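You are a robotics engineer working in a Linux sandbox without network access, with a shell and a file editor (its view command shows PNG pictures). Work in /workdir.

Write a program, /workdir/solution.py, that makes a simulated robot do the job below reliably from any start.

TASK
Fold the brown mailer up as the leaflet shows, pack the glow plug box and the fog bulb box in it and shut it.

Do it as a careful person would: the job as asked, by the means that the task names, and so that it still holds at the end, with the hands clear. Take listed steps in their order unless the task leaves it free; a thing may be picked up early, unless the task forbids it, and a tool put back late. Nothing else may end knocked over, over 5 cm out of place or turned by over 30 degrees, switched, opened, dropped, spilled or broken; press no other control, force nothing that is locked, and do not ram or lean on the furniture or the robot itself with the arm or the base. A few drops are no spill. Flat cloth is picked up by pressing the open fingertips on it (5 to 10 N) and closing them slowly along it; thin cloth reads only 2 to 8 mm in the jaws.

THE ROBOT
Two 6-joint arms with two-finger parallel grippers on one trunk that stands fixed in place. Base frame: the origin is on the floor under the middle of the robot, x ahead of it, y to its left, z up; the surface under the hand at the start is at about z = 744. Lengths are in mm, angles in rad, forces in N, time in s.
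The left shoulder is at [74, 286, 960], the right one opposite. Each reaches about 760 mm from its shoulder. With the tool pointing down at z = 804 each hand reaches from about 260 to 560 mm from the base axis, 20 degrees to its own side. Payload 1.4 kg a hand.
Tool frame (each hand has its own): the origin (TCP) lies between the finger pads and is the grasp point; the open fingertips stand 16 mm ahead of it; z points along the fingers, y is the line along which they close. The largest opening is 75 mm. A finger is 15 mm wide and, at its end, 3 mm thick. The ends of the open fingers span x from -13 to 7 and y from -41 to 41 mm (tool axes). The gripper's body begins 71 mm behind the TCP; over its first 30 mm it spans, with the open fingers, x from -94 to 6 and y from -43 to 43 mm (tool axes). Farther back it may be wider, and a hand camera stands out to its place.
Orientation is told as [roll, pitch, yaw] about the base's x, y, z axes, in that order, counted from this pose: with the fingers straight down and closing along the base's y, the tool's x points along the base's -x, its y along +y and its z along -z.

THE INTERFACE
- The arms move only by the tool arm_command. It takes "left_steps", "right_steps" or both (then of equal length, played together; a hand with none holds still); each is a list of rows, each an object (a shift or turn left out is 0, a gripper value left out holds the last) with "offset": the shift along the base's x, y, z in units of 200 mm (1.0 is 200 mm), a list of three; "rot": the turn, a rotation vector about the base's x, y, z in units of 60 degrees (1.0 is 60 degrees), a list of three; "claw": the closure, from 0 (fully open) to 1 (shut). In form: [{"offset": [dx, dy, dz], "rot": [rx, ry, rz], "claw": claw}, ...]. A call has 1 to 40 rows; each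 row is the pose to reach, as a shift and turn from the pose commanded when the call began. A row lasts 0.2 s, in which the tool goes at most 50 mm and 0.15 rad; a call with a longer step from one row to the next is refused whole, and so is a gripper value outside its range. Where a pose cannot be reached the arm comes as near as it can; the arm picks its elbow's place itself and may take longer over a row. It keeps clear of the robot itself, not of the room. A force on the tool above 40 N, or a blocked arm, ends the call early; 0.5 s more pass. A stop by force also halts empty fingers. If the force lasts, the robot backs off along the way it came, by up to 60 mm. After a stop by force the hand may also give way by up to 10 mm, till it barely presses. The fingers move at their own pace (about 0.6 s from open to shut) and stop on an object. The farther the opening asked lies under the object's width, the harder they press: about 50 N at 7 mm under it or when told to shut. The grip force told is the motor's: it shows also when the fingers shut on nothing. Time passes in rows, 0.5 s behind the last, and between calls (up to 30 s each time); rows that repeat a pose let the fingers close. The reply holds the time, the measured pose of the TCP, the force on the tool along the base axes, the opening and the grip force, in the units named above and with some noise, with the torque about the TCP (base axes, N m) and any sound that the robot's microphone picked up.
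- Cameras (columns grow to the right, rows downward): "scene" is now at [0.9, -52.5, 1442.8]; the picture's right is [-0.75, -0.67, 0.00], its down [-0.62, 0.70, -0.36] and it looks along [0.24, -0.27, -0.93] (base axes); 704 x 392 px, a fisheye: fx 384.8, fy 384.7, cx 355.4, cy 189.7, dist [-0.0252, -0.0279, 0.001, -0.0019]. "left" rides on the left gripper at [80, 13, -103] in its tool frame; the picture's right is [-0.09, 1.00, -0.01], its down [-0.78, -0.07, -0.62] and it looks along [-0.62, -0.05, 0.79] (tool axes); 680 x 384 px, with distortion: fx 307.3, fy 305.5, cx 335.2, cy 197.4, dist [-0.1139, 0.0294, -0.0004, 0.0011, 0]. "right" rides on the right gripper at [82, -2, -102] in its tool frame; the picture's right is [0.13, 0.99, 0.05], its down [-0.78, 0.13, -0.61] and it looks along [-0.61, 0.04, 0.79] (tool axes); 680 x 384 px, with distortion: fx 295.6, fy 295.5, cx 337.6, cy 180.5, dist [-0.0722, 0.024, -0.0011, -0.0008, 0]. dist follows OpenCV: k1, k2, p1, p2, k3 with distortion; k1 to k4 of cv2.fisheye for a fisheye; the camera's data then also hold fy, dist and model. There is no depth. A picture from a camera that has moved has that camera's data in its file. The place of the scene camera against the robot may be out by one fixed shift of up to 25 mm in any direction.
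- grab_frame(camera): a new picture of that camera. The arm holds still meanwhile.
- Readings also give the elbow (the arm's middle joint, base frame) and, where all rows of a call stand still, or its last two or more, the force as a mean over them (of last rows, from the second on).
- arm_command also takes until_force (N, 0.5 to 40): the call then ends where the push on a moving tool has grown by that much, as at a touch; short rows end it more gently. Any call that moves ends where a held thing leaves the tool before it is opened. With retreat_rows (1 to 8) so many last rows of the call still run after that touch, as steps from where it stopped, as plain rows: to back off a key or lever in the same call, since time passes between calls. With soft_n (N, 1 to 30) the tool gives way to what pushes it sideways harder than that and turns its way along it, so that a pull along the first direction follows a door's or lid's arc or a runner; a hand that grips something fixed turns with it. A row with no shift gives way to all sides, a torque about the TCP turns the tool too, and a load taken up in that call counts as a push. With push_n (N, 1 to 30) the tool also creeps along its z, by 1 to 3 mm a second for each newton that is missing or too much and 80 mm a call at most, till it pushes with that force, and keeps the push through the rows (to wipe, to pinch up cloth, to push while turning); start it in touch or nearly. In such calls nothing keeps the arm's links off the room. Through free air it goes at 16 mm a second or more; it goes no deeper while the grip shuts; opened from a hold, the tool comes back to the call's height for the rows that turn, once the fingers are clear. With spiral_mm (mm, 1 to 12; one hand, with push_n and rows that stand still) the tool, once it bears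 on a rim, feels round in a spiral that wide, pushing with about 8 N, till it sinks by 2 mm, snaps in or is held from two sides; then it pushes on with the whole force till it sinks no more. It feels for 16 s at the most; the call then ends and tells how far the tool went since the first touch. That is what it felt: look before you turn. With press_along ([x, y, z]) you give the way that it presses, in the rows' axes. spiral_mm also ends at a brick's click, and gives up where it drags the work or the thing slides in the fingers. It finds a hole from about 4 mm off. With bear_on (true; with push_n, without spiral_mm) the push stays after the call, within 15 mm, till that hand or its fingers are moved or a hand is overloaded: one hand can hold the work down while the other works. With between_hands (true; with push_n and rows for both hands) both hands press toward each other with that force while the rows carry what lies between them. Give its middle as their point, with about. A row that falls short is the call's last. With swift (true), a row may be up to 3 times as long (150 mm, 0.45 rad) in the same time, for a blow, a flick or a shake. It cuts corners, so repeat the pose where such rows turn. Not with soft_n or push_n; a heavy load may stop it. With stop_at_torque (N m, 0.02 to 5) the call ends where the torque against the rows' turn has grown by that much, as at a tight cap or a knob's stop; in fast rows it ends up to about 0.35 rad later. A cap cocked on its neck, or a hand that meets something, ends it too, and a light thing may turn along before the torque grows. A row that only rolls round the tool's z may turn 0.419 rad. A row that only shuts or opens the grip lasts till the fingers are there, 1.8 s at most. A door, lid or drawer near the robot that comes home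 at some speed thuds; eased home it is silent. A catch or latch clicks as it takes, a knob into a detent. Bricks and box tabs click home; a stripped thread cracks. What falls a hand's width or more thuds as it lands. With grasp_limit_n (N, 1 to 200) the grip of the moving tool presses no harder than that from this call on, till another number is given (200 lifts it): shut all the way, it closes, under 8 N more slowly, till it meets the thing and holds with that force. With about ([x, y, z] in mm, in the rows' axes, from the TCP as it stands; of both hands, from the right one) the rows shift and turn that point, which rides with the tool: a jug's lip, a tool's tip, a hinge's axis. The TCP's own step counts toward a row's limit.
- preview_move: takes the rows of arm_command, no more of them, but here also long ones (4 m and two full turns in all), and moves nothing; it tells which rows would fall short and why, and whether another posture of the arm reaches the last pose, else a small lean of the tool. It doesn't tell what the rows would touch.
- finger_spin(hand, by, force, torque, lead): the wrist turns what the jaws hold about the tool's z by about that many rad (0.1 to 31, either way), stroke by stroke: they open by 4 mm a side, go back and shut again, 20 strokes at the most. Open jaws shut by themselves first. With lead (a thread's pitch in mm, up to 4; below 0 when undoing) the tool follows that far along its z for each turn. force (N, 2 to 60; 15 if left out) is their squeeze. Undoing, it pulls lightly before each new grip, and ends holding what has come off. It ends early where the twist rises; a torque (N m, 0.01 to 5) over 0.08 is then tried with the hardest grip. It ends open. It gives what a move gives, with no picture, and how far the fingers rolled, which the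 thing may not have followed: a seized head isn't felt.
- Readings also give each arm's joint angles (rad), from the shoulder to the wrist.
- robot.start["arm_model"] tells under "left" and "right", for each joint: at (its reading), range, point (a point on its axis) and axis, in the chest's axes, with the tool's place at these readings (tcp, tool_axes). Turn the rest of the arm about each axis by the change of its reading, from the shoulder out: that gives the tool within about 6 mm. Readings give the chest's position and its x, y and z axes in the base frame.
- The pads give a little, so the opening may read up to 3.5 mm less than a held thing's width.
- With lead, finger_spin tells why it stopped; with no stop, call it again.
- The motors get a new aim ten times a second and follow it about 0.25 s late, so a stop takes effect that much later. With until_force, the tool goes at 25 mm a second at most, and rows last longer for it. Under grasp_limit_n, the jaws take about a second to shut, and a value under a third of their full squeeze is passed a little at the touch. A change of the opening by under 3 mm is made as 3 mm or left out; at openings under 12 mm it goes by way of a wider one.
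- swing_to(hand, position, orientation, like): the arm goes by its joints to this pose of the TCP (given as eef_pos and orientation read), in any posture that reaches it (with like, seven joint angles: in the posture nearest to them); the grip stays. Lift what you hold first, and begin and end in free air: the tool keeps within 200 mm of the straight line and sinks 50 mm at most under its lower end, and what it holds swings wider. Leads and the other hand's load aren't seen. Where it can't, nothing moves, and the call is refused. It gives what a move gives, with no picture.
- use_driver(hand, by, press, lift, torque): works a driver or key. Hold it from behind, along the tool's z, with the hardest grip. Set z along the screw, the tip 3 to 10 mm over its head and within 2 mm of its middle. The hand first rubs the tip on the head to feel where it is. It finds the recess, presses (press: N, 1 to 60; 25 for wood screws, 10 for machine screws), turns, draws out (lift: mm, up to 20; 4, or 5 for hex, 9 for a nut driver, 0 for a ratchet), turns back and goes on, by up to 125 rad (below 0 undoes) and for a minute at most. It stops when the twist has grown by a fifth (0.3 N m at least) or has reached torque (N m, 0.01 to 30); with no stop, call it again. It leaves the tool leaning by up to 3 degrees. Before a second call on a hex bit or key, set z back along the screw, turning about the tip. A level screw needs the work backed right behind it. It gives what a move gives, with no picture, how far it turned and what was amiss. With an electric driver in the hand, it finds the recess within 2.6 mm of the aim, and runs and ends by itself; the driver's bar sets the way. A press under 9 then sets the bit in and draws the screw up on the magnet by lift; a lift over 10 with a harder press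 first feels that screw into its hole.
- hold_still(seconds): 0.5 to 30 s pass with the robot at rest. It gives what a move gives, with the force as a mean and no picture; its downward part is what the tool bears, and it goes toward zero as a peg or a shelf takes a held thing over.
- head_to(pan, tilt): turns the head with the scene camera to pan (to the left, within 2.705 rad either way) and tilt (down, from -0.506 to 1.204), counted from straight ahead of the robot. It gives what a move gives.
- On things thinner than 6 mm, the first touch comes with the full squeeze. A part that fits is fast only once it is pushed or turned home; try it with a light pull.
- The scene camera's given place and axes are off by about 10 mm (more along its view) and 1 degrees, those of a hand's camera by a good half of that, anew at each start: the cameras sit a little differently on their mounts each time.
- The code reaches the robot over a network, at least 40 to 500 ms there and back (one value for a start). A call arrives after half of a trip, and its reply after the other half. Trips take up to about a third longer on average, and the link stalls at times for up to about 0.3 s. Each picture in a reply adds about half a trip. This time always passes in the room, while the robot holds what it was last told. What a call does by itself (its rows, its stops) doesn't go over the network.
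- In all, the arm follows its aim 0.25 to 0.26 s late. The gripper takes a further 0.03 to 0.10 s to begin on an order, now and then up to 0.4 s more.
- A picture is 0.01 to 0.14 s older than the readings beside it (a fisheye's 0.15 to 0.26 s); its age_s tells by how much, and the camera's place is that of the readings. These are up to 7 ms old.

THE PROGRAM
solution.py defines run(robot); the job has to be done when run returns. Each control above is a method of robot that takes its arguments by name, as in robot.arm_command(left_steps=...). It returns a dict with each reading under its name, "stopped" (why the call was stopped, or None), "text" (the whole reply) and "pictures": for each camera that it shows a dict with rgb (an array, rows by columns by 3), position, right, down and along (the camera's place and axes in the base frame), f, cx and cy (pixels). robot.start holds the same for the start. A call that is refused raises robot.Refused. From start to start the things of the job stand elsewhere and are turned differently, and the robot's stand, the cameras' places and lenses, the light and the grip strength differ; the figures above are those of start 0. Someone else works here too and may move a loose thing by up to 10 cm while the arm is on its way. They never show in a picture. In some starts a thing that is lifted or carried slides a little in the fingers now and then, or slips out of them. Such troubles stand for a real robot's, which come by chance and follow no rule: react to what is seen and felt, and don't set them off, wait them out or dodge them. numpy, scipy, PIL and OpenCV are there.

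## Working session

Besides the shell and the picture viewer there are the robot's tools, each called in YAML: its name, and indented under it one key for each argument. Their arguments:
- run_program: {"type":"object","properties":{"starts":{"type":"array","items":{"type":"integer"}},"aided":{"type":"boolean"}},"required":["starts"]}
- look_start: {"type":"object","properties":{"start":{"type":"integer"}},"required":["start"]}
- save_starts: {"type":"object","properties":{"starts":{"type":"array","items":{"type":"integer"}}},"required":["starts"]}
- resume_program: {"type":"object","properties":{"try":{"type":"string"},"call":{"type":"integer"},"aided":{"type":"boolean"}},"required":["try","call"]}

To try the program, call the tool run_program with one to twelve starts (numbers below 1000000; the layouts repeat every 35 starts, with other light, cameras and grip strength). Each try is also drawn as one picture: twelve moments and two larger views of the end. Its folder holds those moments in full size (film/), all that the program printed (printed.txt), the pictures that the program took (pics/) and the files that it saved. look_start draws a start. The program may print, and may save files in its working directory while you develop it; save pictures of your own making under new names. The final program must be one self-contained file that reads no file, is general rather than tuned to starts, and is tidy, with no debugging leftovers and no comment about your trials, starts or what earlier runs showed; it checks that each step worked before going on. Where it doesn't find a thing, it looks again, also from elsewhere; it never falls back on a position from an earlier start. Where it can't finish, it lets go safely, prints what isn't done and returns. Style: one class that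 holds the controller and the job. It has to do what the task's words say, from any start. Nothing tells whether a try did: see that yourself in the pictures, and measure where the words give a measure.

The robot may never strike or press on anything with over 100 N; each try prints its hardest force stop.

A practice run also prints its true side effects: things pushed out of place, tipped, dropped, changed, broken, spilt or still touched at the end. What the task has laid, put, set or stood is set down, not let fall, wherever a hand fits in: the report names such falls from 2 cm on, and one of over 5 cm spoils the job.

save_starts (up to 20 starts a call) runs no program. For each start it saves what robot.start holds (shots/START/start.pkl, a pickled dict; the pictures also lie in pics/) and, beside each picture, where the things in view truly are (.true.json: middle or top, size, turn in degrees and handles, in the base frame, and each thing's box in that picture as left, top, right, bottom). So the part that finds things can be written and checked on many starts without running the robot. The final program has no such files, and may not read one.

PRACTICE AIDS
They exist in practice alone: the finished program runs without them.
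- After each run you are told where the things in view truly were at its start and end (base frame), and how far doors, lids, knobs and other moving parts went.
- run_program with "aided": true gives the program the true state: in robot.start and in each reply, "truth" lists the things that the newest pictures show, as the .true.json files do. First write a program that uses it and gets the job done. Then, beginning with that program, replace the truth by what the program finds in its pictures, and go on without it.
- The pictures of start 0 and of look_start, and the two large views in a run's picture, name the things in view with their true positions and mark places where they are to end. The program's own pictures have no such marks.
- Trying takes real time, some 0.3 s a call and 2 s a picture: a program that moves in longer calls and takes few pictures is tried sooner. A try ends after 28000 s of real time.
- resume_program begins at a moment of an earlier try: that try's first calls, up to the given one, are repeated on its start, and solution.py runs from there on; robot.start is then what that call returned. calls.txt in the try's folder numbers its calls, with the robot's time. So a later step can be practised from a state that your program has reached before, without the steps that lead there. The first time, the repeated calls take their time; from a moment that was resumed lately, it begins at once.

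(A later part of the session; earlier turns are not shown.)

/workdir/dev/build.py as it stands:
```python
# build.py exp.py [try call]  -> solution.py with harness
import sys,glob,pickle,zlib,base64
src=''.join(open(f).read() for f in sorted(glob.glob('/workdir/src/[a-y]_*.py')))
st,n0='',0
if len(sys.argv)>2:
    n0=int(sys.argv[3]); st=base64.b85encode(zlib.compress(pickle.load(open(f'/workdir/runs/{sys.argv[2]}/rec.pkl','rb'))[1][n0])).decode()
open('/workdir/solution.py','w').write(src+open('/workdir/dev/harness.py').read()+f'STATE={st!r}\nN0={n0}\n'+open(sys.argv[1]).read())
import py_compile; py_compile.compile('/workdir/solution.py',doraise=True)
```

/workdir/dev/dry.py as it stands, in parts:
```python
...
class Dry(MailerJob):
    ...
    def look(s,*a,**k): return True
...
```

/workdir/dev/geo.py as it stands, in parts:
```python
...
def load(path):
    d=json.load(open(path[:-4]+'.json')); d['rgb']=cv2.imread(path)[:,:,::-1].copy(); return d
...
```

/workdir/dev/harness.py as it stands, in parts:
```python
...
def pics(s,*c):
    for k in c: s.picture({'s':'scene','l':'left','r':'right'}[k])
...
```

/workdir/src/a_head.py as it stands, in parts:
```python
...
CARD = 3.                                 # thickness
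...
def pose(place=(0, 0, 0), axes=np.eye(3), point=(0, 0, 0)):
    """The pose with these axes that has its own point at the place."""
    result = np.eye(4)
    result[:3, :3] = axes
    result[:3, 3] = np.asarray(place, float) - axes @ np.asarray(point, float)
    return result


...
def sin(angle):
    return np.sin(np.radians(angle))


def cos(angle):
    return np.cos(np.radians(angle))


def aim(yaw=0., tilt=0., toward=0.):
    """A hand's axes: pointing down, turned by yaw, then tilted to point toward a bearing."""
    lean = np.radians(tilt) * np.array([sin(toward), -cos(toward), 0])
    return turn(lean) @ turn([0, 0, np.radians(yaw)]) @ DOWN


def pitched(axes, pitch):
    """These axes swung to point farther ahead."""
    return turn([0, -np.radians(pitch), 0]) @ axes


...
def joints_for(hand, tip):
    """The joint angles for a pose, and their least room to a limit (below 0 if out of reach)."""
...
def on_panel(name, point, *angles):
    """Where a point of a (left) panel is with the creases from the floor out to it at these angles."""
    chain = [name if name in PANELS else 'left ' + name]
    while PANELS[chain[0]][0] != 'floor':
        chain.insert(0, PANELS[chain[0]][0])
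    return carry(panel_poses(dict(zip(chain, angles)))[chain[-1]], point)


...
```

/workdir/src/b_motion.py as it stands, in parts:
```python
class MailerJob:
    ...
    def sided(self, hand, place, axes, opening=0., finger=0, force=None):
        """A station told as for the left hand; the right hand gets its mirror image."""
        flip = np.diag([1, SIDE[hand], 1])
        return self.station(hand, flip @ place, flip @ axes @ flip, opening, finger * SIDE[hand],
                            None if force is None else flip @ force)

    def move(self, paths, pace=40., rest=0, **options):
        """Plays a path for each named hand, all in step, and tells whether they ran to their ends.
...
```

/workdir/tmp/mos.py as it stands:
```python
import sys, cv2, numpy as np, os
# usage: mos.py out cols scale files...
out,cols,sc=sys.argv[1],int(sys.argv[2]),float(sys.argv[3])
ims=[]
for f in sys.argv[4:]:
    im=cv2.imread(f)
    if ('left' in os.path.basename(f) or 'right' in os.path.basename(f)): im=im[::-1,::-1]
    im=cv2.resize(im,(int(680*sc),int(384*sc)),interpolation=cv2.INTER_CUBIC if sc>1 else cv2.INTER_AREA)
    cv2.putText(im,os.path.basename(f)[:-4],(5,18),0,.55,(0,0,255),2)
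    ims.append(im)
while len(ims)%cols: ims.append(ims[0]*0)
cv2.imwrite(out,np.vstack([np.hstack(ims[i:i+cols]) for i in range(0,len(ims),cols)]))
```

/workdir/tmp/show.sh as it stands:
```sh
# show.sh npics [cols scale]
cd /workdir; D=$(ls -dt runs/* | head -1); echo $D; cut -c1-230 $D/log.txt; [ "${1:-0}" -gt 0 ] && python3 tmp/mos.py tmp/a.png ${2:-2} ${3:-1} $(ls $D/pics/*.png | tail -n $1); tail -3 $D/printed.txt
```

resume_program:
  try: "055_start10"
  call: 231
  aided: true

```text
start 10: the program ran to its end; ended at 577 s after 18 calls; force stops 0; side effects: none; picture: runs/057_start10/film.png
truly, at the start (base frame, mm): brown mailer middle [429.0, -73.0, 749.0], turned -90.0 degrees; glow plug box middle [341.0, -331.0, 760.0], turned 115.0 degrees; brown mailer inside top [433.0, -73.0, 751.0], turned -90.0 degrees; fog bulb box middle [407.0, 386.0, 761.0], turned -118.0 degrees; brown mailer right front ear middle [348.0, -193.0, 749.0], turned to -0.0 degrees (shut 90.0, open 0.0); brown mailer left front ear middle [347.0, 46.0, 749.0], turned to -0.0 degrees (shut 90.0, open 0.0); brown mailer right outer wall middle [430.0, -198.0, 749.0], turned to -0.0 degrees (shut 90.0, open 0.0); brown mailer right wall top middle [430.0, -228.0, 749.0], turned to 0.0 degrees (shut 90.0, open 0.0); brown mailer right inner wall middle [430.0, -258.0, 749.0], turned to 0.0 degrees (shut 90.0, open 0.0); brown mailer left inner wall middle [429.0, 111.0, 749.0], turned to 0.0 degrees (shut 90.0, open 0.0); brown mailer left wall top middle [429.0, 81.0, 749.0], turned to 0.0 degrees (shut 90.0, open 0.0); brown mailer left outer wall middle [429.0, 52.0, 749.0], turned to -0.0 degrees (shut 90.0, open 0.0); brown mailer front wall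 middle [347.0, -74.0, 749.0], turned to 0.0 degrees (shut 90.0, open 0.0); brown mailer right back ear middle [511.0, -193.0, 749.0], turned to 0.0 degrees (shut 90.0, open 0.0); brown mailer left back ear middle [511.0, 46.0, 749.0], turned to 0.0 degrees (shut 90.0, open 0.0); brown mailer back wall middle [512.0, -73.0, 749.0], turned to -0.0 degrees (shut 90.0, open 0.0)
truly, at the end (base frame, mm): brown mailer middle [437.0, 13.0, 749.0], turned -87.0 degrees; glow plug box middle [341.0, -331.0, 760.0], turned 115.0 degrees; brown mailer inside top [441.0, 13.0, 751.0], turned -87.0 degrees; fog bulb box middle [407.0, 386.0, 761.0], turned -118.0 degrees; brown mailer left wall top middle [433.0, 108.0, 802.0], turned to 90.1 degrees (shut 90.0, open 0.0); brown mailer left outer wall middle [433.0, 111.0, 776.0], turned to 89.5 degrees (shut 90.0, open 0.0); brown mailer left lid wing middle [501.0, 122.0, 857.0], turned to -1.5 degrees (shut 90.0, open 0.0); brown mailer left inner wall middle [433.0, 104.0, 776.0], turned to 89.1 degrees (shut 90.0, open 0.0); brown mailer right front ear middle [409.0, -83.0, 775.0], turned to 89.5 degrees (shut 90.0, open 0.0); brown mailer right wall top middle [442.0, -82.0, 803.0], turned to 81.0 degrees (shut 90.0, open 0.0); brown mailer right outer wall middle [442.0, -85.0, 776.0], turned to 89.5 degrees (shut 90.0, open 0.0); brown mailer right inner wall middle [441.0, -78.0, 777.0], turned to 98.2 degrees (shut 90.0, open 0.0); brown mailer right lid wing middle [510.0, -90.0, 858.0], turned to 0.0 degrees (shut 90.0, open 0.0)
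truly, parts that move: brown mailer right front ear turns from 90 (shut) to 0 (open) degrees: -0 at the start, -0 to 90 on the way, 89.5 at the end; brown mailer left front ear turns from 90 (shut) to 0 (open) degrees: -0 at the start, -0 to 90 on the way, 89.5 at the end; brown mailer right outer wall turns from 90 (shut) to 0 (open) degrees: -0 at the start, -0 to 90 on the way, 89.5 at the end; brown mailer right wall top turns from 90 (shut) to 0 (open) degrees: 0 at the start, 0 to 98.2 on the way, 81 at the end; brown mailer right inner wall turns from 90 (shut) to 0 (open) degrees: 0 at the start, 0 to 110.2 on the way, 98.2 at the end; brown mailer left inner wall turns from 90 (shut) to 0 (open) degrees: 0 at the start, 0 to 111.6 on the way, 89.1 at the end; brown mailer left wall top turns from 90 (shut) to 0 (open) degrees: 0 at the start, 0 to 91.6 on the way, 90.1 at the end; brown mailer left outer wall turns from 90 (shut) to 0 (open) degrees: -0 at the start, -0 to 90.5 on the way, 89.5 at the end
```

```bash
cd /workdir && sh tmp/show.sh 3 2 1
```

```text
runs/057_start10
233 l(-17 99 4) e(3.0 -0.6 10.6) F(-13 1 28) w9 M(-8 -3 2|0/0) B=86 F=86 liw=91 low=90 lwt=90 rbe=90 rfe=90
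234 r(-7 -200 133) e(0.6 -1.0 -0.4) F(-3 0 1) w0 M(-8 -3 2|0/0) B=86 F=86 liw=91 low=90 lwt=90 L=-10 rfe=84
236 r(-8 -235 20) e(-2.1 -0.8 -0.2) F(-3 1 0) w0 M(-9 -3 2|0/0) B=86 F=86 liw=91 low=90 lwt=90 L=-10 rfe=84
237 l(-18 100 3) e(3.8 -0.2 10.1) F(-7 4 29) w9 M(-6 -3 15|0/8) B=86 F=86 liw=91 low=90 lwt=90 L=-10 rfe=84
238 r(-8 -188 8) e(-2.4 -1.8 -4.9) F(2 -1 -2) w0 M(-6 -4 16|0/8) B=86 F=86 liw=91 low=90 lwt=90 rbe=83 rfe=84
239 l(-18 99 4) e(5.6 -2.7 11.9) F(-5 2 29) w9 M(-6 -5 2|0/0) B=87 F=86 liw=90 low=90 lwt=90 rbe=83 rfe=84 riw=5 row=10 rwt=6
240 r(-8 -100 94) e(-0.9 -3.9 -4.7) F(2 1 -1) w0 M(-6 -5 2|0/0) F=86 liw=90 low=90 lwt=91 rbe=89 rfe=89 riw=5 row=85 rwt=6
242 r(-9 -84 31) e(1.4 1.7 2.3) F(-2 -2 5) w39 M(-7 -3 2|0/0) B=87 F=86 liw=90 low=90 lwt=91 rbe=89 rfe=90 riw=30 row=88 rwt=98
243 r(-7 -95 10) e(3.1 -1.3 0.2) F(1 -0 5) w8 M(-7 -3 2|0/0) B=87 F=86 liw=90 low=90 lwt=91 rbe=90 rfe=90 riw=110 row=90 rwt=70
244 r(-24 -101 -0) e(17.9 8.1 7.5) F(3 2 12) w8 M(-5 2 2|-1/0) B=87 F=86 liw=89 low=90 lwt=92 rbe=90 rfe=90 riw=100 row=90 rwt=81 !! heard: click, click
True
245 l(-7 200 133) e(3.0 1.4 -0.2) F(2 0 0) w0 r(-7 -200 133) e(0.0 -1.1 -4.0) F(0 1 -2) w0 M(-6 3 2|-1/0) liw=89 low=90 lwt=90 L=-10 rbe=90 rfe=90 riw=98 row=90 rwt=81
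246 l(-187 403 215) e(0.6 -0.8 -0.8) F(1 0 -1) w75 r(-240 -395 215) e(1.1 0.6 -2.0) F(-1 0 -1) w75 M(-6 3 2|-1/0) liw=89 low=90 lwt=90 rfe=90 riw=98 row=90 rwt=81
t= 576.4
```

View /workdir/tmp/a.png

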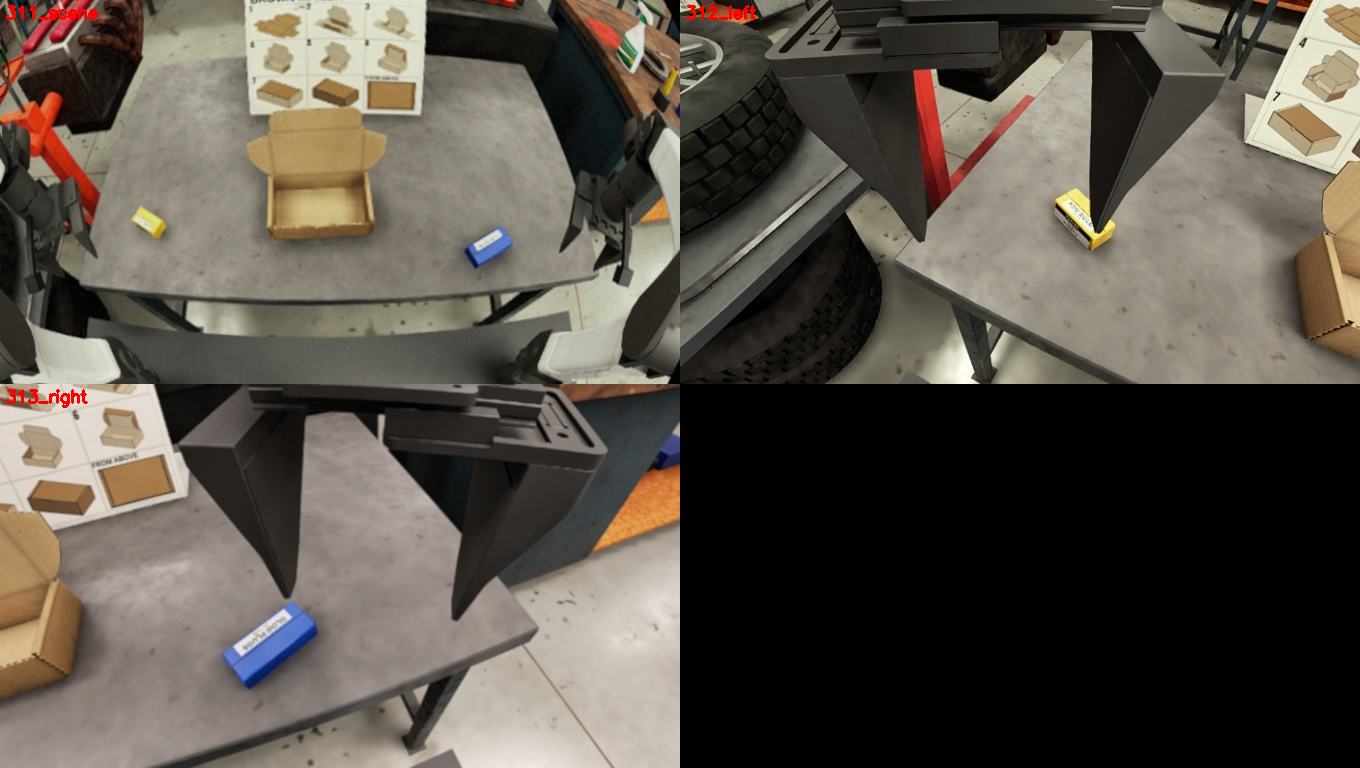

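```bash
cd /workdir; python3 - <<'E'
import json,glob,cv2,numpy as np
for n in range(35):
    o={}
    for f in glob.glob(f'shots/{n}/pics/*.true.json'):
        t=json.load(open(f)); t=t if isinstance(t,list) else t.get('things',t)
        for x in t:
            if x['name'].endswith('box'): o[x['name'][:3]]=x
    print(n,*[(k,[int(v) for v in x['centre'][:2]],[int(v) for v in x['size']],int(x['yaw']),x['tilt']) for k,x in sorted(o.items())])
E
ls runs/001*/pics runs/002*/pics runs/003*/pics | head -40
```

```text
0 ('fog', [416, 191], [78, 40, 28], 78, 0) ('glo', [275, -486], [93, 42, 25], -98, 0)
1 ('fog', [442, 83], [72, 36, 29], 148, 0) ('glo', [271, -552], [104, 47, 28], -102, 0)
2 ('fog', [429, 381], [71, 36, 26], -113, 0) ('glo', [550, -215], [103, 46, 25], -134, 0)
3 ('fog', [452, -389], [78, 39, 30], -133, 0) ('glo', [361, 242], [103, 47, 24], 27, 0)
4 ('fog', [406, -289], [71, 36, 27], -134, 0) ('glo', [597, 233], [103, 46, 26], -138, 0)
5 ('fog', [615, 74], [70, 35, 27], -71, 0) ('glo', [214, -415], [95, 43, 25], -144, 0)
6 ('fog', [303, 317], [71, 36, 26], 77, 0) ('glo', [469, -201], [95, 43, 25], 140, 0)
7 ('fog', [411, -465], [74, 37, 27], 66, 0) ('glo', [381, 216], [104, 47, 25], 24, 0)
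8 ('fog', [373, -400], [80, 41, 28], 175, 0) ('glo', [510, 354], [104, 47, 24], -24, 0)
9 ('fog', [499, 424], [72, 36, 28], 6, 0) ('glo', [418, -255], [97, 44, 24], -132, 0)
10 ('fog', [407, 386], [72, 37, 27], -118, 0) ('glo', [341, -331], [99, 45, 24], 115, 0)
11 ('fog', [549, -307], [73, 37, 27], -48, 0) ('glo', [489, 276], [107, 48, 28], 76, 0)
12 ('fog', [522, -243], [76, 39, 30], -119, 0) ('glo', [472, 490], [97, 44, 25], 23, 0)
13 ('fog', [545, -161], [69, 35, 30], -115, 0) ('glo', [412, 588], [95, 43, 25], 84, 0)
14 ('fog', [317, -209], [73, 37, 27], 98, 0) ('glo', [425, 344], [103, 46, 26], 22, 0)
15 ('fog', [488, -274], [76, 38, 26], -152, 0) ('glo', [474, 339], [99, 44, 26], 42, 0)
16 ('fog', [460, -373], [78, 39, 30], 19, 0) ('glo', [521, 287], [102, 46, 27], -20, 0)
17 ('fog', [669, -229], [80, 41, 28], -152, 0) ('glo', [427, 344], [95, 43, 26], -98, 0)
18 ('fog', [503, 293], [77, 39, 27], -131, 0) ('glo', [532, -288], [102, 46, 26], -128, 0)
19 ('fog', [503, -117], [70, 35, 28], -47, 0) ('glo', [560, 350], [103, 47, 27], -36, 0)
20 ('fog', [229, 276], [79, 40, 28], -4, 0) ('glo', [312, -133], [99, 45, 28], 84, 0)
21 ('fog', [461, -366], [72, 36, 27], 66, 0) ('glo', [428, 212], [97, 44, 24], -118, 0)
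22 ('fog', [614, -132], [78, 39, 28], 68, 0) ('glo', [381, 423], [98, 44, 27], -67, 0)
23 ('fog', [618, -119], [76, 39, 26], 165, 0) ('glo', [424, 424], [92, 42, 26], -119, 0)
24 ('fog', [450, -390], [77, 39, 29], 16, 0) ('glo', [579, 254], [106, 48, 28], -174, 0)
25 ('fog', [421, -236], [79, 40, 30], -159, 0) ('glo', [365, 366], [95, 43, 27], -4, 0)
26 ('fog', [493, 328], [75, 38, 27], 53, 0) ('glo', [433, -273], [93, 42, 27], 112, 0)
27 ('fog', [222, -417], [73, 37, 27], 56, 0) ('glo', [550, 66], [102, 46, 25], -171, 0)
28 ('fog', [350, 380], [71, 36, 27], -25, 0) ('glo', [527, -344], [106, 48, 24], -35, 0)
29 ('fog', [326, -336], [75, 38, 29], -94, 0) ('glo', [415, 352], [95, 43, 26], -29, 0)
30 ('fog', [450, -249], [72, 36, 26], 63, 0) ('glo', [318, 349], [103, 46, 28], 107, 0)
31 ('fog', [550, 162], [77, 39, 28], -45, 0) ('glo', [343, -334], [100, 45, 27], 164, 0)
32 ('fog', [336, -245], [72, 37, 30], -42, 0) ('glo', [276, 410], [93, 42, 25], -169, 0)
33 ('fog', [316, 233], [70, 35, 26], 177, 0) ('glo', [358, -353], [101, 45, 27], -92, 0)
34 ('fog', [671, 24], [79, 40, 29], -78, 0) ('glo', [399, -393], [104, 47, 26], 30, 0)
runs/002_start1/pics:
000_left.json
000_left.png
000_right.json
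000_right.png
000_scene.json
000_scene.pngls: cannot access 'runs/001*/pics': No such file or directory
ls: cannot access 'runs/003*/pics': No such file or directory
```

```bash
cd /workdir && cat > src/g_lid.py <<'E'

    # ---------------------------------------------------------------------------------------- lid
    def by_lid(self, hand, point, tilt, opening=0., finger=0):
        """A hand's station astride the lid's plane, at a point told as on the flat blank."""
        back, lid = self.folds['back'], self.folds['lid']
        place = on_panel('lid', np.add(point, (0, 0, CARD / 2)), back, lid) - (0, 0, 8 * sin(tilt))
        return self.sided(hand, place, pitched(aim(-90, tilt, -90), back + lid - 90), opening, finger)

    def grip_lid(self, hand):
        self.move({hand: [self.by_lid(hand, point, 62, 60) for point in ((215, 170, 0), (172, 85, 0))]})
        self.move({hand: [self.by_lid(hand, (172, 85, 0), 62, opening) for opening in (60, 40, 20, 0)]}, rest=1)

    def over_crease(self, hand, panel, angle, radius=33., gap=0.):
        """A hand's station with its near finger on a wing or the flap, and its far finger behind the lid."""
        off = gap + np.interp(angle, (0, 90, 180), (7, 5, 1.5))
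        out, inward = radius * cos(angle) + off * sin(angle), radius * sin(angle) - off * cos(angle)
        opening = max(0, inward + np.interp(angle, (110, 140), (12, 2)))
        if panel == 'flap':
            return self.by_lid(hand, (220 + out, 35, inward), 25, opening, -1)
        return self.by_lid(hand, (166, 86.7 + out, inward), 62, opening, -1)
E
cat > tmp/e.py <<'E'
SHOW=['flap','lid','back wall']
class Dev(MailerJob):
    def main(s):
        s.folds['lid']=3
        s.grip_lid('right')
        for h,p in (('left','flap'),('left','wing')):
            s.move({h:[s.over_crease(h,p,0,r,15) for r in (75,33)]})
            for k in range(3):
                s.move({h:[s.over_crease(h,p,a) for a in range(60*(k>0),171,10)]},pace=10,grasp_limit_n=15,rest=2)
                if k==0: s.pics('l')
                s.move({h:[s.over_crease(h,p,a) for a in range(160,59,-10)]},pace=10)
            s.move({h:[s.over_crease(h,p,60,gap=40)]}); s.pics('l')
        s.look()
E
python3 dev/dry.py 400,430 0 "{'front':86,'back':87,'lid':3,**{h+k:90 for h in SIDE for k in (' front ear',' back ear',' outer',' top',' inner')}}" "s.grip_lid('right'); h='left'
for p in ('flap','wing'):
  s.move({h:[s.over_crease(h,p,0,r,15) for r in (75,33)]}); s.move({h:[s.over_crease(h,p,a) for a in range(0,171,10)]}); s.folds[p if p=='flap' else 'left wing']=170; s.move({h:[s.over_crease(h,p,a) for a in range(160,59,-10)]});s.folds[p if p=='flap' else 'left wing']=90; s.move({h:[s.over_crease(h,p,60,gap=40)]})
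  for a in (0,90,170): print(p,a,np.round(s.over_crease(h,p,a)[0][:3,2],2))"; python3 dev/build.py tmp/e.py 057_start10 247
```

```text
X 400.0
flap 0 [ 0.   -0.42 -0.91]
flap 90 [ 0.   -0.42 -0.91]
flap 170 [ 0.   -0.42 -0.91]
wing 0 [ 0.   -0.88 -0.47]
wing 90 [ 0.   -0.88 -0.47]
wing 170 [ 0.   -0.88 -0.47]
 1 grip_lid r.finger~right wing 1@4/6
 2 <module> r.finger~right wing 1@6/21
 3 <module> r.finger~right wing 1@2/19; l.finger~lid 5@18/19
 4 <module> l.finger~lid 7@0/12; r.finger~right wing 1@0/12
 5 <module> l room 3@0/2; r.finger~right wing 1@0/2
 6 <module> r.finger~right wing 1@0/9
 7 <module> r.finger~right wing 1@2/19; l.finger~flap 3@14/19; l.finger~lid 2@16/19; l.finger~left wing 1@18/19
 8 <module> l.finger~left wing 2@0/12; r.finger~right wing 1@0/12; l.finger~lid 2@2/12
 9 <module> r.finger~right wing 1@0/2
flap 0 [ 0.   -0.42 -0.91]
flap 90 [ 0.   -0.42 -0.91]
flap 170 [ 0.   -0.42 -0.91]
wing 0 [ 0.   -0.88 -0.47]
wing 90 [ 0.   -0.88 -0.47]
wing 170 [ 0.   -0.88 -0.47]
FF 5 <module> l room 3@0/2
X 430.0
flap 0 [ 0.01 -0.43 -0.9 ]
flap 90 [ 0.   -0.42 -0.91]
flap 170 [ 0.   -0.42 -0.91]
wing 0 [ 0.   -0.88 -0.47]
wing 90 [ 0.   -0.88 -0.47]
wing 170 [ 0.   -0.88 -0.47]
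 1 grip_lid r.finger~right wing 1@4/6
 2 <module> r.finger~right wing 1@6/21
 3 <module> l room 2@0/19; r.finger~right wing 1@2/19; l.finger~lid 5@18/19
 4 <module> l.finger~lid 7@0/12; r.finger~right wing 1@0/12
 5 <module> l room 0@0/2; r.finger~right wing 1@0/2
 6 <module> r.finger~right wing 1@0/9
 7 <module> r.finger~right wing 1@2/19; l.finger~flap 3@14/19; l.finger~lid 2@16/19; l.finger~left wing 1@18/19
 8 <module> l.finger~flap 2@0/12; r.finger~right wing 1@0/12; l.finger~lid 2@2/12
 9 <module> r.finger~right wing 1@0/2
flap 0 [ 0.01 -0.43 -0.9 ]
flap 90 [ 0.   -0.42 -0.91]
flap 170 [ 0.   -0.42 -0.91]
wing 0 [ 0.   -0.88 -0.47]
wing 90 [ 0.   -0.88 -0.47]
wing 170 [ 0.   -0.88 -0.47]
FF 3 <module> l room 2@0/19
FF 5 <module> l room 0@0/2
```

```bash
cd /workdir && sed -i 's/(172, 85, 0)/(164, 92, 0)/g; s/(166, 86.7 + out, inward), 62/(158, 86.7 + out, inward), 68/; s/(220 + out, 35, inward), 25/(220 + out, 25, inward), 28/' src/g_lid.py && sed -i "s/s.move({h:\[s.over_crease(h,p,60,gap=40)\]}); s.pics('l')/s.move({h:[s.over_crease(h,p,60,gap=40)]}); s.pics('l'); s.shift(h,(0,130 if p=='flap' else 30,0))/" tmp/e.py && python3 dev/build.py tmp/e.py 057_start10 247
```

```text
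(no output)
```

resume_program:
  try: "057_start10"
  call: 247
  aided: true

```text
start 10: the program ran to its end; ended at 644 s after 25 calls; force stops 0; side effects: pk mailer lid is still touched; pk mailer right dust is still touched; picture: runs/058_start10/film.png
truly, at the start (base frame, mm): brown mailer middle [429.0, -73.0, 749.0], turned -90.0 degrees; glow plug box middle [341.0, -331.0, 760.0], turned 115.0 degrees; brown mailer inside top [433.0, -73.0, 751.0], turned -90.0 degrees; fog bulb box middle [407.0, 386.0, 761.0], turned -118.0 degrees; brown mailer right front ear middle [348.0, -193.0, 749.0], turned to -0.0 degrees (shut 90.0, open 0.0); brown mailer left front ear middle [347.0, 46.0, 749.0], turned to -0.0 degrees (shut 90.0, open 0.0); brown mailer right outer wall middle [430.0, -198.0, 749.0], turned to -0.0 degrees (shut 90.0, open 0.0); brown mailer right wall top middle [430.0, -228.0, 749.0], turned to 0.0 degrees (shut 90.0, open 0.0); brown mailer right inner wall middle [430.0, -258.0, 749.0], turned to 0.0 degrees (shut 90.0, open 0.0); brown mailer left inner wall middle [429.0, 111.0, 749.0], turned to 0.0 degrees (shut 90.0, open 0.0); brown mailer left wall top middle [429.0, 81.0, 749.0], turned to 0.0 degrees (shut 90.0, open 0.0); brown mailer left outer wall middle [429.0, 52.0, 749.0], turned to -0.0 degrees (shut 90.0, open 0.0); brown mailer front wall middle [347.0, -74.0, 749.0], turned to 0.0 degrees (shut 90.0, open 0.0); brown mailer right back ear middle [511.0, -193.0, 749.0], turned to 0.0 degrees (shut 90.0, open 0.0); brown mailer left back ear middle [511.0, 46.0, 749.0], turned to 0.0 degrees (shut 90.0, open 0.0); brown mailer back wall middle [512.0, -73.0, 749.0], turned to -0.0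 degrees (shut 90.0, open 0.0)
truly, at the end (base frame, mm): brown mailer middle [419.0, -5.0, 750.0], turned -72.0 degrees; glow plug box middle [341.0, -331.0, 760.0], turned 115.0 degrees; brown mailer inside top [423.0, -4.0, 751.0], turned -72.0 degrees; fog bulb box middle [407.0, 386.0, 761.0], turned -118.0 degrees; brown mailer right lid wing middle [501.0, -91.0, 859.0], turned to 14.4 degrees (shut 90.0, open 0.0); brown mailer right wall top middle [448.0, -96.0, 803.0], turned to 81.0 degrees (shut 90.0, open 0.0); brown mailer right inner wall middle [447.0, -92.0, 777.0], turned to 98.2 degrees (shut 90.0, open 0.0); brown mailer right outer wall middle [449.0, -99.0, 776.0], turned to 89.5 degrees (shut 90.0, open 0.0); brown mailer lid middle [473.0, 12.0, 858.0], turned to -1.8 degrees (shut 90.0, open 0.0); brown mailer left lid wing middle [441.0, 113.0, 860.0], turned to -0.6 degrees (shut 90.0, open 0.0); brown mailer tuck flap middle [473.0, 11.0, 936.0], turned to 1.5 degrees (shut 90.0, open 0.0); brown mailer back wall middle [473.0, 12.0, 777.0], turned to 91.1 degrees (shut 90.0, open 0.0); brown mailer left back ear middle [420.0, 95.0, 775.0], turned to 89.5 degrees (shut 90.0, open 0.0); brown mailer left wall top middle [390.0, 85.0, 803.0], turned to 90.1 degrees (shut 90.0, open 0.0); brown mailer front wall middle [365.0, -22.0, 776.0], turned to 89.4 degrees (shut 90.0, open 0.0); brown mailer left outer wall middle [389.0, 89.0, 777.0], turned to 89.5 degrees (shut 90.0, open 0.0)
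truly, parts that move: brown mailer right front ear turns from 90 (shut) to 0 (open) degrees: -0 at the start, -0 to 89.9 on the way, 89.5 at the end; brown mailer left front ear turns from 90 (shut) to 0 (open) degrees: -0 at the start, -0 to 90 on the way, 89.5 at the end; brown mailer right outer wall turns from 90 (shut) to 0 (open) degrees: -0 at the start, -0 to 90 on the way, 89.5 at the end; brown mailer right wall top turns from 90 (shut) to 0 (open) degrees: 0 at the start, 0 to 98.2 on the way, 81 at the end; brown mailer right inner wall turns from 90 (shut) to 0 (open) degrees: 0 at the start, 0 to 110.2 on the way, 98.2 at the end; brown mailer left inner wall turns from 90 (shut) to 0 (open) degrees: 0 at the start, 0 to 90.8 on the way, 89.1 at the end; brown mailer left wall top turns from 90 (shut) to 0 (open) degrees: 0 at the start, 0 to 91.6 on the way, 90.1 at the end; brown mailer left outer wall turns from 90 (shut) to 0 (open) degrees: -0 at the start, -0 to 90.4 on the way, 89.5 at the end
```

```bash
cd /workdir && sh tmp/show.sh 5 3 0.9
```

```text
runs/058_start10
248 r(61 -93 108) e(-2.2 0.0 1.1) F(-2 0 0) w60 M(-8 -3 2|1/0) B=89 L=-10
249 r(61 -93 108) e(-1.6 0.2 0.3) F(-4 1 1) w2 M(-6 -3 3|-0/0) B=90
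250 l(84 26 197) e(-0.3 1.7 2.3) F(-3 2 -1) w0 M(-6 -3 3|-0/0) B=90
251 l(58 26 132) e(1.3 -0.9 2.0) F(-4 1 -2) w9 M(-30 -23 3|17/0) B=91 rlw=16 T=2
253 l(55 26 186) e(0.7 0.8 1.9) F(-4 2 -2) w38 M(-30 -22 3|17/1) B=91 L=-2 rlw=16
254 l(58 26 132) e(1.8 0.9 1.1) F(-1 0 1) w10 M(-30 -23 3|18/0) B=91 L=-2 rlw=16
255 l(55 26 186) e(0.4 1.1 1.6) F(-4 2 -2) w38 M(-29 -22 3|17/0) B=91 L=-2 rlw=16
256 l(58 26 132) e(2.4 1.1 1.5) F(-0 0 1) w16 M(-32 -26 3|20/0) B=91 L=-2 rlw=18 T=2
257 l(55 26 186) e(1.3 1.2 1.7) F(-3 1 -1) w38 M(-30 -23 3|18/0) B=91 L=-2 rlw=17
258 l(65 26 221) e(0.5 1.8 -0.3) F(2 -0 1) w20 M(-29 -23 3|18/0) B=91 L=-2 rlw=16
260 l(65 156 221) e(1.6 2.8 -1.4) F(0 -0 -1) w17 M(-29 -22 3|17/0) B=91 L=-2 rlw=16
261 l(82 120 101) e(-1.3 1.8 -4.0) F(0 0 -0) w0 M(-28 -21 3|17/0) B=91 L=-2 rlw=15
262 l(58 55 102) e(1.1 0.2 3.7) F(-2 0 2) w10 M(-28 -21 3|17/0) B=91 L=-2 rlw=15
264 l(54 109 102) e(-1.1 1.5 -2.4) F(2 0 -1) w38 M(-28 -21 3|16/0) L=-2 rlw=15
265 l(58 55 102) e(-1.2 0.5 1.1) F(1 -0 -0) w11 M(-28 -21 3|16/0) B=91 L=-2 rlw=15
266 l(54 109 102) e(0.4 1.8 -0.7) F(-2 -0 0) w39 M(-27 -21 3|16/0) L=-2 rlw=15
267 l(58 55 102) e(0.9 0.5 2.5) F(-2 0 1) w12 M(-27 -20 3|16/0) B=91 L=-2 rlw=15
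268 l(54 109 102) e(-0.5 1.7 -1.4) F(0 -0 1) w39 M(-27 -21 3|16/0) L=-2 rlw=15
269 l(64 143 101) e(-1.3 1.8 0.3) F(-2 -0 2) w24 M(-27 -20 3|16/0) B=91 L=-2 rlw=15
271 l(64 173 101) e(-1.0 1.3 1.0) F(-2 -2 1) w18 M(-27 -20 3|16/0) B=91 L=-2 rlw=14
t= 643.2
```

```bash
cd /workdir; cat > tmp/j.py <<'E'
import sys; sys.path[:0]=['/workdir/dev']
from dry import *
np.set_printoptions(precision=0,suppress=True,linewidth=200)
def J(X,p,R): q,r=joints_for('left',pose(np.add(p,(X,0,748)),R)); return np.degrees(q),round(r,2)
E
python3 - <<'E'
exec(open('/workdir/tmp/j.py').read())
for X in (390,430):
  for yaw in (-90,90):
    for t in (60,70,80): print(X,yaw,t,*J(X,(57,55,95),aim(yaw,t,-90)))
  for y in (0,25,50):
    for t in (10,20,30,40): print('flap',X,y,t,*J(X,(57,y,205),aim(-90,t,-90)),*J(X,(57,y,245),aim(-90,t,-90)))
E
```

```text
390 -90 60 [-16.  33. 106.  17. -56. -61.] 0.55
390 -90 70 [-13.  35. 111.   3. -66. -56.] 0.38
390 -90 80 [-11.  38. 117. -22. -75. -43.] 0.22
390 90 60 [-10.  43. 108.  13. -59. 109.] 0.16
390 90 70 [ -9.  48. 110.  -0. -68. 114.] 0.07
390 90 80 [ -8.  54. 114. -28. -77. 131.] -0.22
flap 390 0 10 [-39.  62.  14.  98.  -8. -51.] -0.28 [-39.  58.  14. 102.  -8. -51.] -0.45
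flap 390 0 20 [-36.  51.  34.  84. -16. -53.] 0.08 [-36.  57.  14.  98. -16. -53.] -0.25
flap 390 0 30 [-33.  40.  55.  68. -25. -54.] 0.35 [-33.  44.  38.  81. -25. -54.] 0.13
flap 390 0 40 [-29.  33.  69.  56. -34. -54.] 0.56 [-29.  34.  58.  66. -34. -54.] 0.39
flap 390 25 10 [-37.  61.  14.  99.  -8. -53.] -0.2 [-37.  57.  14. 103.  -8. -53.] -0.34
flap 390 25 20 [-33.  44.  45.  79. -17. -55.] 0.15 [-33.  56.  14.  99. -17. -55.] -0.2
flap 390 25 30 [-30.  36.  61.  67. -26. -56.] 0.36 [-30.  39.  47.  78. -26. -56.] 0.17
flap 390 25 40 [-26.  30.  73.  56. -35. -57.] 0.55 [-26.  31.  62.  66. -35. -57.] 0.38
flap 390 50 10 [-34.  50.  34.  90.  -8. -56.] -0.03 [-34.  56.  14. 104.  -8. -56.] -0.29
flap 390 50 20 [-31.  40.  53.  77. -17. -58.] 0.19 [-31.  45.  34.  91. -17. -58.] -0.05
flap 390 50 30 [-27.  33.  65.  67. -26. -60.] 0.37 [-27.  35.  52.  78. -26. -60.] 0.18
flap 390 50 40 [-23.  28.  76.  58. -36. -61.] 0.53 [-23.  29.  65.  67. -36. -61.] 0.36
430 -90 60 [-14.  40.  92.  24. -57. -63.] 0.54
430 -90 70 [-12.  41.  98.  11. -67. -59.] 0.37
430 -90 80 [-10.  44. 105. -12. -76. -45.] 0.21
430 90 60 [ -9.  50.  95.  21. -59. 107.] 0.19
430 90 70 [ -8.  54.  97.   9. -69. 112.] 0.11
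430 90 80 [ -8.  58. 101. -17. -77. 128.] -0.17
flap 430 0 10 [-36.  63.  14.  97.  -8. -53.] -0.52 [-36.  60.  14. 101.  -8. -53.] -0.68
flap 430 0 20 [-33.  62.  14.  93. -17. -55.] -0.32 [-33.  58.  14.  97. -17. -55.] -0.49
flap 430 0 30 [-30.  57.  24.  83. -26. -56.] 0.02 [-30.  58.  14.  92. -26. -56.] -0.29
flap 430 0 40 [-27.  44.  51.  65. -35. -56.] 0.41 [-27.  49.  32.  78. -35. -56.] 0.16
flap 430 25 10 [-34.  62.  14.  98.  -8. -56.] -0.41 [-34.  59.  14. 102.  -8. -56.] -0.58
flap 430 25 20 [-31.  61.  14.  94. -17. -58.] -0.24 [-31.  58.  14.  98. -17. -58.] -0.4
flap 430 25 30 [-27.  49.  37.  78. -26. -59.] 0.17 [-27.  57.  14.  94. -26. -59.] -0.22
flap 430 25 40 [-24.  41.  55.  65. -36. -60.] 0.41 [-24.  45.  40.  77. -36. -60.] 0.2
flap 430 50 10 [-32.  62.  14.  99.  -9. -58.] -0.32 [-32.  58.  14. 103.  -9. -58.] -0.48
flap 430 50 20 [-28.  61.  14.  96. -18. -60.] -0.16 [-28.  57.  14.  99. -18. -60.] -0.32
flap 430 50 30 [-25.  45.  45.  76. -27. -62.] 0.21 [-25.  57.  14.  96. -27. -62.] -0.16
flap 430 50 40 [-21.  39.  59.  65. -37. -63.] 0.4 [-21.  42.  45.  77. -37. -63.] 0.2
```

```bash
cd /workdir && sed -i 's/(215, 170, 0), (164, 92, 0)/(185, 170, 0), (135, 56, 0)/; s/(164, 92, 0), 62/(135, 56, 0), 66/; s/point, 62, 60/point, 66, 50/; s/in (60, 40, 20, 0)/in (50, 35, 20, 0)/; s/(220 + out, 25, inward), 28/(220 + out, 10, inward), 38/' src/g_lid.py && python3 dev/dry.py 400,430 0 "{'front':86,'back':87,'lid':3,**{h+k:90 for h in SIDE for k in (' front ear',' back ear',' outer',' top',' inner')}}" "s.grip_lid('right'); h='left';p='flap';s.move({h:[s.over_crease(h,p,0,r,15) for r in (65,33)]}); s.move({h:[s.over_crease(h,p,a) for a in range(0,171,10)]})"; sed -i 's/for r in (75,33)/for r in (65,33)/' tmp/e.py; python3 dev/build.py tmp/e.py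 057_start10 247
```

```text
X 400.0
 0 grip_lid r.body~right wing 2@23/24
 1 grip_lid r.body~right wing 2@0/6; r.finger~right wing 0@4/6
 2 <module> r.finger~right wing 0@0/20; r.body~right wing 2@0/20
 3 <module> r.finger~right wing 0@0/19; r.body~right wing 2@0/19; l.body~flap 2@16/19; l.finger~flap 1@16/19
X 430.0
 0 grip_lid r.body~right wing 2@23/24
 1 grip_lid r.body~right wing 2@0/6; r.finger~right wing 0@4/6
 2 <module> r.finger~right wing 0@0/20; r.body~right wing 2@0/20
 3 <module> r.finger~right wing 0@0/19; r.body~right wing 2@0/19; l.body~flap 1@16/19; l.finger~flap 1@16/19
```

resume_program:
  try: "057_start10"
  call: 247
  aided: true

```text
start 10: the program ran to its end; ended at 644 s after 25 calls; force stops 0; side effects: pk mailer lid is still touched; pk mailer right dust is still touched; picture: runs/059_start10/film.png
truly, at the start (base frame, mm): brown mailer middle [429.0, -73.0, 749.0], turned -90.0 degrees; glow plug box middle [341.0, -331.0, 760.0], turned 115.0 degrees; brown mailer inside top [433.0, -73.0, 751.0], turned -90.0 degrees; fog bulb box middle [407.0, 386.0, 761.0], turned -118.0 degrees; brown mailer right front ear middle [348.0, -193.0, 749.0], turned to -0.0 degrees (shut 90.0, open 0.0); brown mailer left front ear middle [347.0, 46.0, 749.0], turned to -0.0 degrees (shut 90.0, open 0.0); brown mailer right outer wall middle [430.0, -198.0, 749.0], turned to -0.0 degrees (shut 90.0, open 0.0); brown mailer right wall top middle [430.0, -228.0, 749.0], turned to 0.0 degrees (shut 90.0, open 0.0); brown mailer right inner wall middle [430.0, -258.0, 749.0], turned to 0.0 degrees (shut 90.0, open 0.0); brown mailer left inner wall middle [429.0, 111.0, 749.0], turned to 0.0 degrees (shut 90.0,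 open 0.0); brown mailer left wall top middle [429.0, 81.0, 749.0], turned to 0.0 degrees (shut 90.0, open 0.0); brown mailer left outer wall middle [429.0, 52.0, 749.0], turned to -0.0 degrees (shut 90.0, open 0.0); brown mailer front wall middle [347.0, -74.0, 749.0], turned to 0.0 degrees (shut 90.0, open 0.0); brown mailer right back ear middle [511.0, -193.0, 749.0], turned to 0.0 degrees (shut 90.0, open 0.0); brown mailer left back ear middle [511.0, 46.0, 749.0], turned to 0.0 degrees (shut 90.0, open 0.0); brown mailer back wall middle [512.0, -73.0, 749.0], turned to -0.0 degrees (shut 90.0, open 0.0)
truly, at the end (base frame, mm): brown mailer middle [433.0, 30.0, 750.0], turned -86.0 degrees; glow plug box middle [341.0, -331.0, 760.0], turned 115.0 degrees; brown mailer inside top [437.0, 30.0, 751.0], turned -86.0 degrees; fog bulb box middle [407.0, 386.0, 761.0], turned -118.0 degrees; brown mailer right lid wing middle [496.0, -71.0, 860.0], turned to 1.3 degrees (shut 90.0, open 0.0); brown mailer right wall top middle [439.0, -65.0, 804.0], turned to 81.0 degrees (shut 90.0, open 0.0); brown mailer left lid wing middle [475.0, 138.0, 859.0], turned to 23.8 degrees (shut 90.0, open 0.0); brown mailer right inner wall middle [439.0, -61.0, 778.0], turned to 98.1 degrees (shut 90.0, open 0.0); brown mailer right outer wall middle [439.0, -68.0, 777.0], turned to 89.5 degrees (shut 90.0, open 0.0); brown mailer lid middle [490.0, 35.0, 858.0], turned to -3.0 degrees (shut 90.0, open 0.0); brown mailer back wall middle [489.0, 34.0, 777.0], turned to 91.2 degrees (shut 90.0, open 0.0); brown mailer left wall top middle [426.0, 125.0, 802.0], turned to 90.0 degrees (shut 90.0, open 0.0); brown mailer left outer wall middle [426.0, 129.0, 776.0], turned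 to 89.5 degrees (shut 90.0, open 0.0); brown mailer left inner wall middle [427.0, 121.0, 776.0], turned to 89.2 degrees (shut 90.0, open 0.0); brown mailer tuck flap middle [487.0, 35.0, 935.0], turned to 13.3 degrees (shut 90.0, open 0.0); brown mailer front wall middle [376.0, 26.0, 776.0], turned to 89.5 degrees (shut 90.0, open 0.0)
truly, parts that move: brown mailer right front ear turns from 90 (shut) to 0 (open) degrees: -0 at the start, -0 to 89.5 on the way, 89.5 at the end; brown mailer left front ear turns from 90 (shut) to 0 (open) degrees: -0 at the start, -0 to -0 on the way, -0 at the end; brown mailer right outer wall turns from 90 (shut) to 0 (open) degrees: -0 at the start, -0 to 89.5 on the way, 89.5 at the end; brown mailer right wall top turns from 90 (shut) to 0 (open) degrees: 0 at the start, 0 to 81 on the way, 81 at the end; brown mailer right inner wall turns from 90 (shut) to 0 (open) degrees: 0 at the start, 0 to 98.2 on the way, 98.1 at the end; brown mailer left inner wall turns from 90 (shut) to 0 (open) degrees: 0 at the start, 0 to 89.2 on the way, 89.2 at the end; brown mailer left wall top turns from 90 (shut) to 0 (open) degrees: 0 at the start, 0 to 90.1 on the way, 90 at the end; brown mailer left outer wall turns from 90 (shut) to 0 (open) degrees: -0 at the start, -0 to 89.5 on the way, 89.5 at the end
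```

```bash
cd /workdir && sh tmp/show.sh 5 3 0.9
```

```text
runs/059_start10
248 r(60 -57 79) e(-2.4 1.0 2.5) F(1 0 1) w51 M(-10 10 2|3/0) B=89 L=-10
249 r(60 -57 79) e(-1.5 0.8 1.2) F(-4 0 1) w2 M(-7 14 2|1/0) B=90
250 l(84 11 197) e(0.6 0.9 3.0) F(-3 2 -1) w0 M(-6 14 2|1/0) B=90
251 l(58 11 132) e(15.7 -4.9 8.8) F(4 -1 4) w11 M(-9 13 2|3/0) B=91 T=27
253 l(55 11 185) e(12.8 1.5 2.2) F(3 1 1) w37 M(-14 16 4|3/1) B=91 L=-2 rlw=2 T=19
254 l(58 11 132) e(15.8 -4.2 9.0) F(0 1 4) w14 M(-13 14 2|3/0) B=91 rlw=2 T=26
255 l(55 11 185) e(12.9 2.1 2.3) F(-2 1 -1) w38 M(-15 16 3|3/1) B=91 L=-3 rlw=2 T=18
256 l(58 11 132) e(14.6 -4.0 8.6) F(0 0 4) w11 M(-14 15 2|3/0) B=91 L=-2 rlw=2 T=24
257 l(55 11 185) e(12.6 1.8 2.2) F(2 0 0) w38 M(-16 16 3|3/1) B=91 L=-3 rlw=2 T=19
258 l(65 11 220) e(1.3 1.9 0.2) F(-3 1 -1) w20 M(-13 15 3|2/0) B=91 L=-3 rlw=2 T=13
260 l(65 141 220) e(2.0 2.7 -2.3) F(4 -0 0) w20 M(-13 15 3|2/0) B=91 L=-3 rlw=2 T=13
261 l(82 120 101) e(-2.0 2.6 -4.2) F(-0 -0 -1) w0 M(-13 15 3|2/0) B=91 L=-3 rlw=2 T=13
262 l(58 55 102) e(14.3 19.2 -8.8) F(-1 16 2) w11 M(-8 -1 2|2/0) B=91 llw=49 L=-4 rlw=2 T=13
264 l(54 109 102) e(8.8 2.2 -0.3) F(3 -1 2) w38 M(-20 16 4|4/1) B=91 llw=28 L=-4 rlw=2 T=13
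265 l(58 55 102) e(13.2 17.0 -6.0) F(2 16 1) w10 M(-13 1 3|3/0) B=91 llw=44 L=-4 rlw=2 T=13
266 l(54 109 102) e(8.4 2.5 -0.1) F(4 0 2) w38 M(-20 14 3|4/1) B=91 llw=28 L=-4 rlw=2 T=13
267 l(58 55 102) e(13.7 14.8 -4.9) F(-1 16 2) w8 M(-14 2 2|3/0) B=91 llw=24 L=-3 rlw=2 T=13
268 l(54 109 102) e(8.2 1.4 -0.2) F(4 0 2) w37 M(-20 14 3|4/1) B=91 llw=29 L=-4 rlw=2 T=13
269 l(64 143 101) e(-0.8 2.3 -0.6) F(-0 -1 0) w24 M(-13 14 3|2/0) B=91 llw=24 L=-3 T=13
271 l(64 173 101) e(-0.9 1.8 1.4) F(-2 -2 1) w18 M(-12 14 3|2/0) B=91 llw=24 L=-3 T=13
t= 643.4
```

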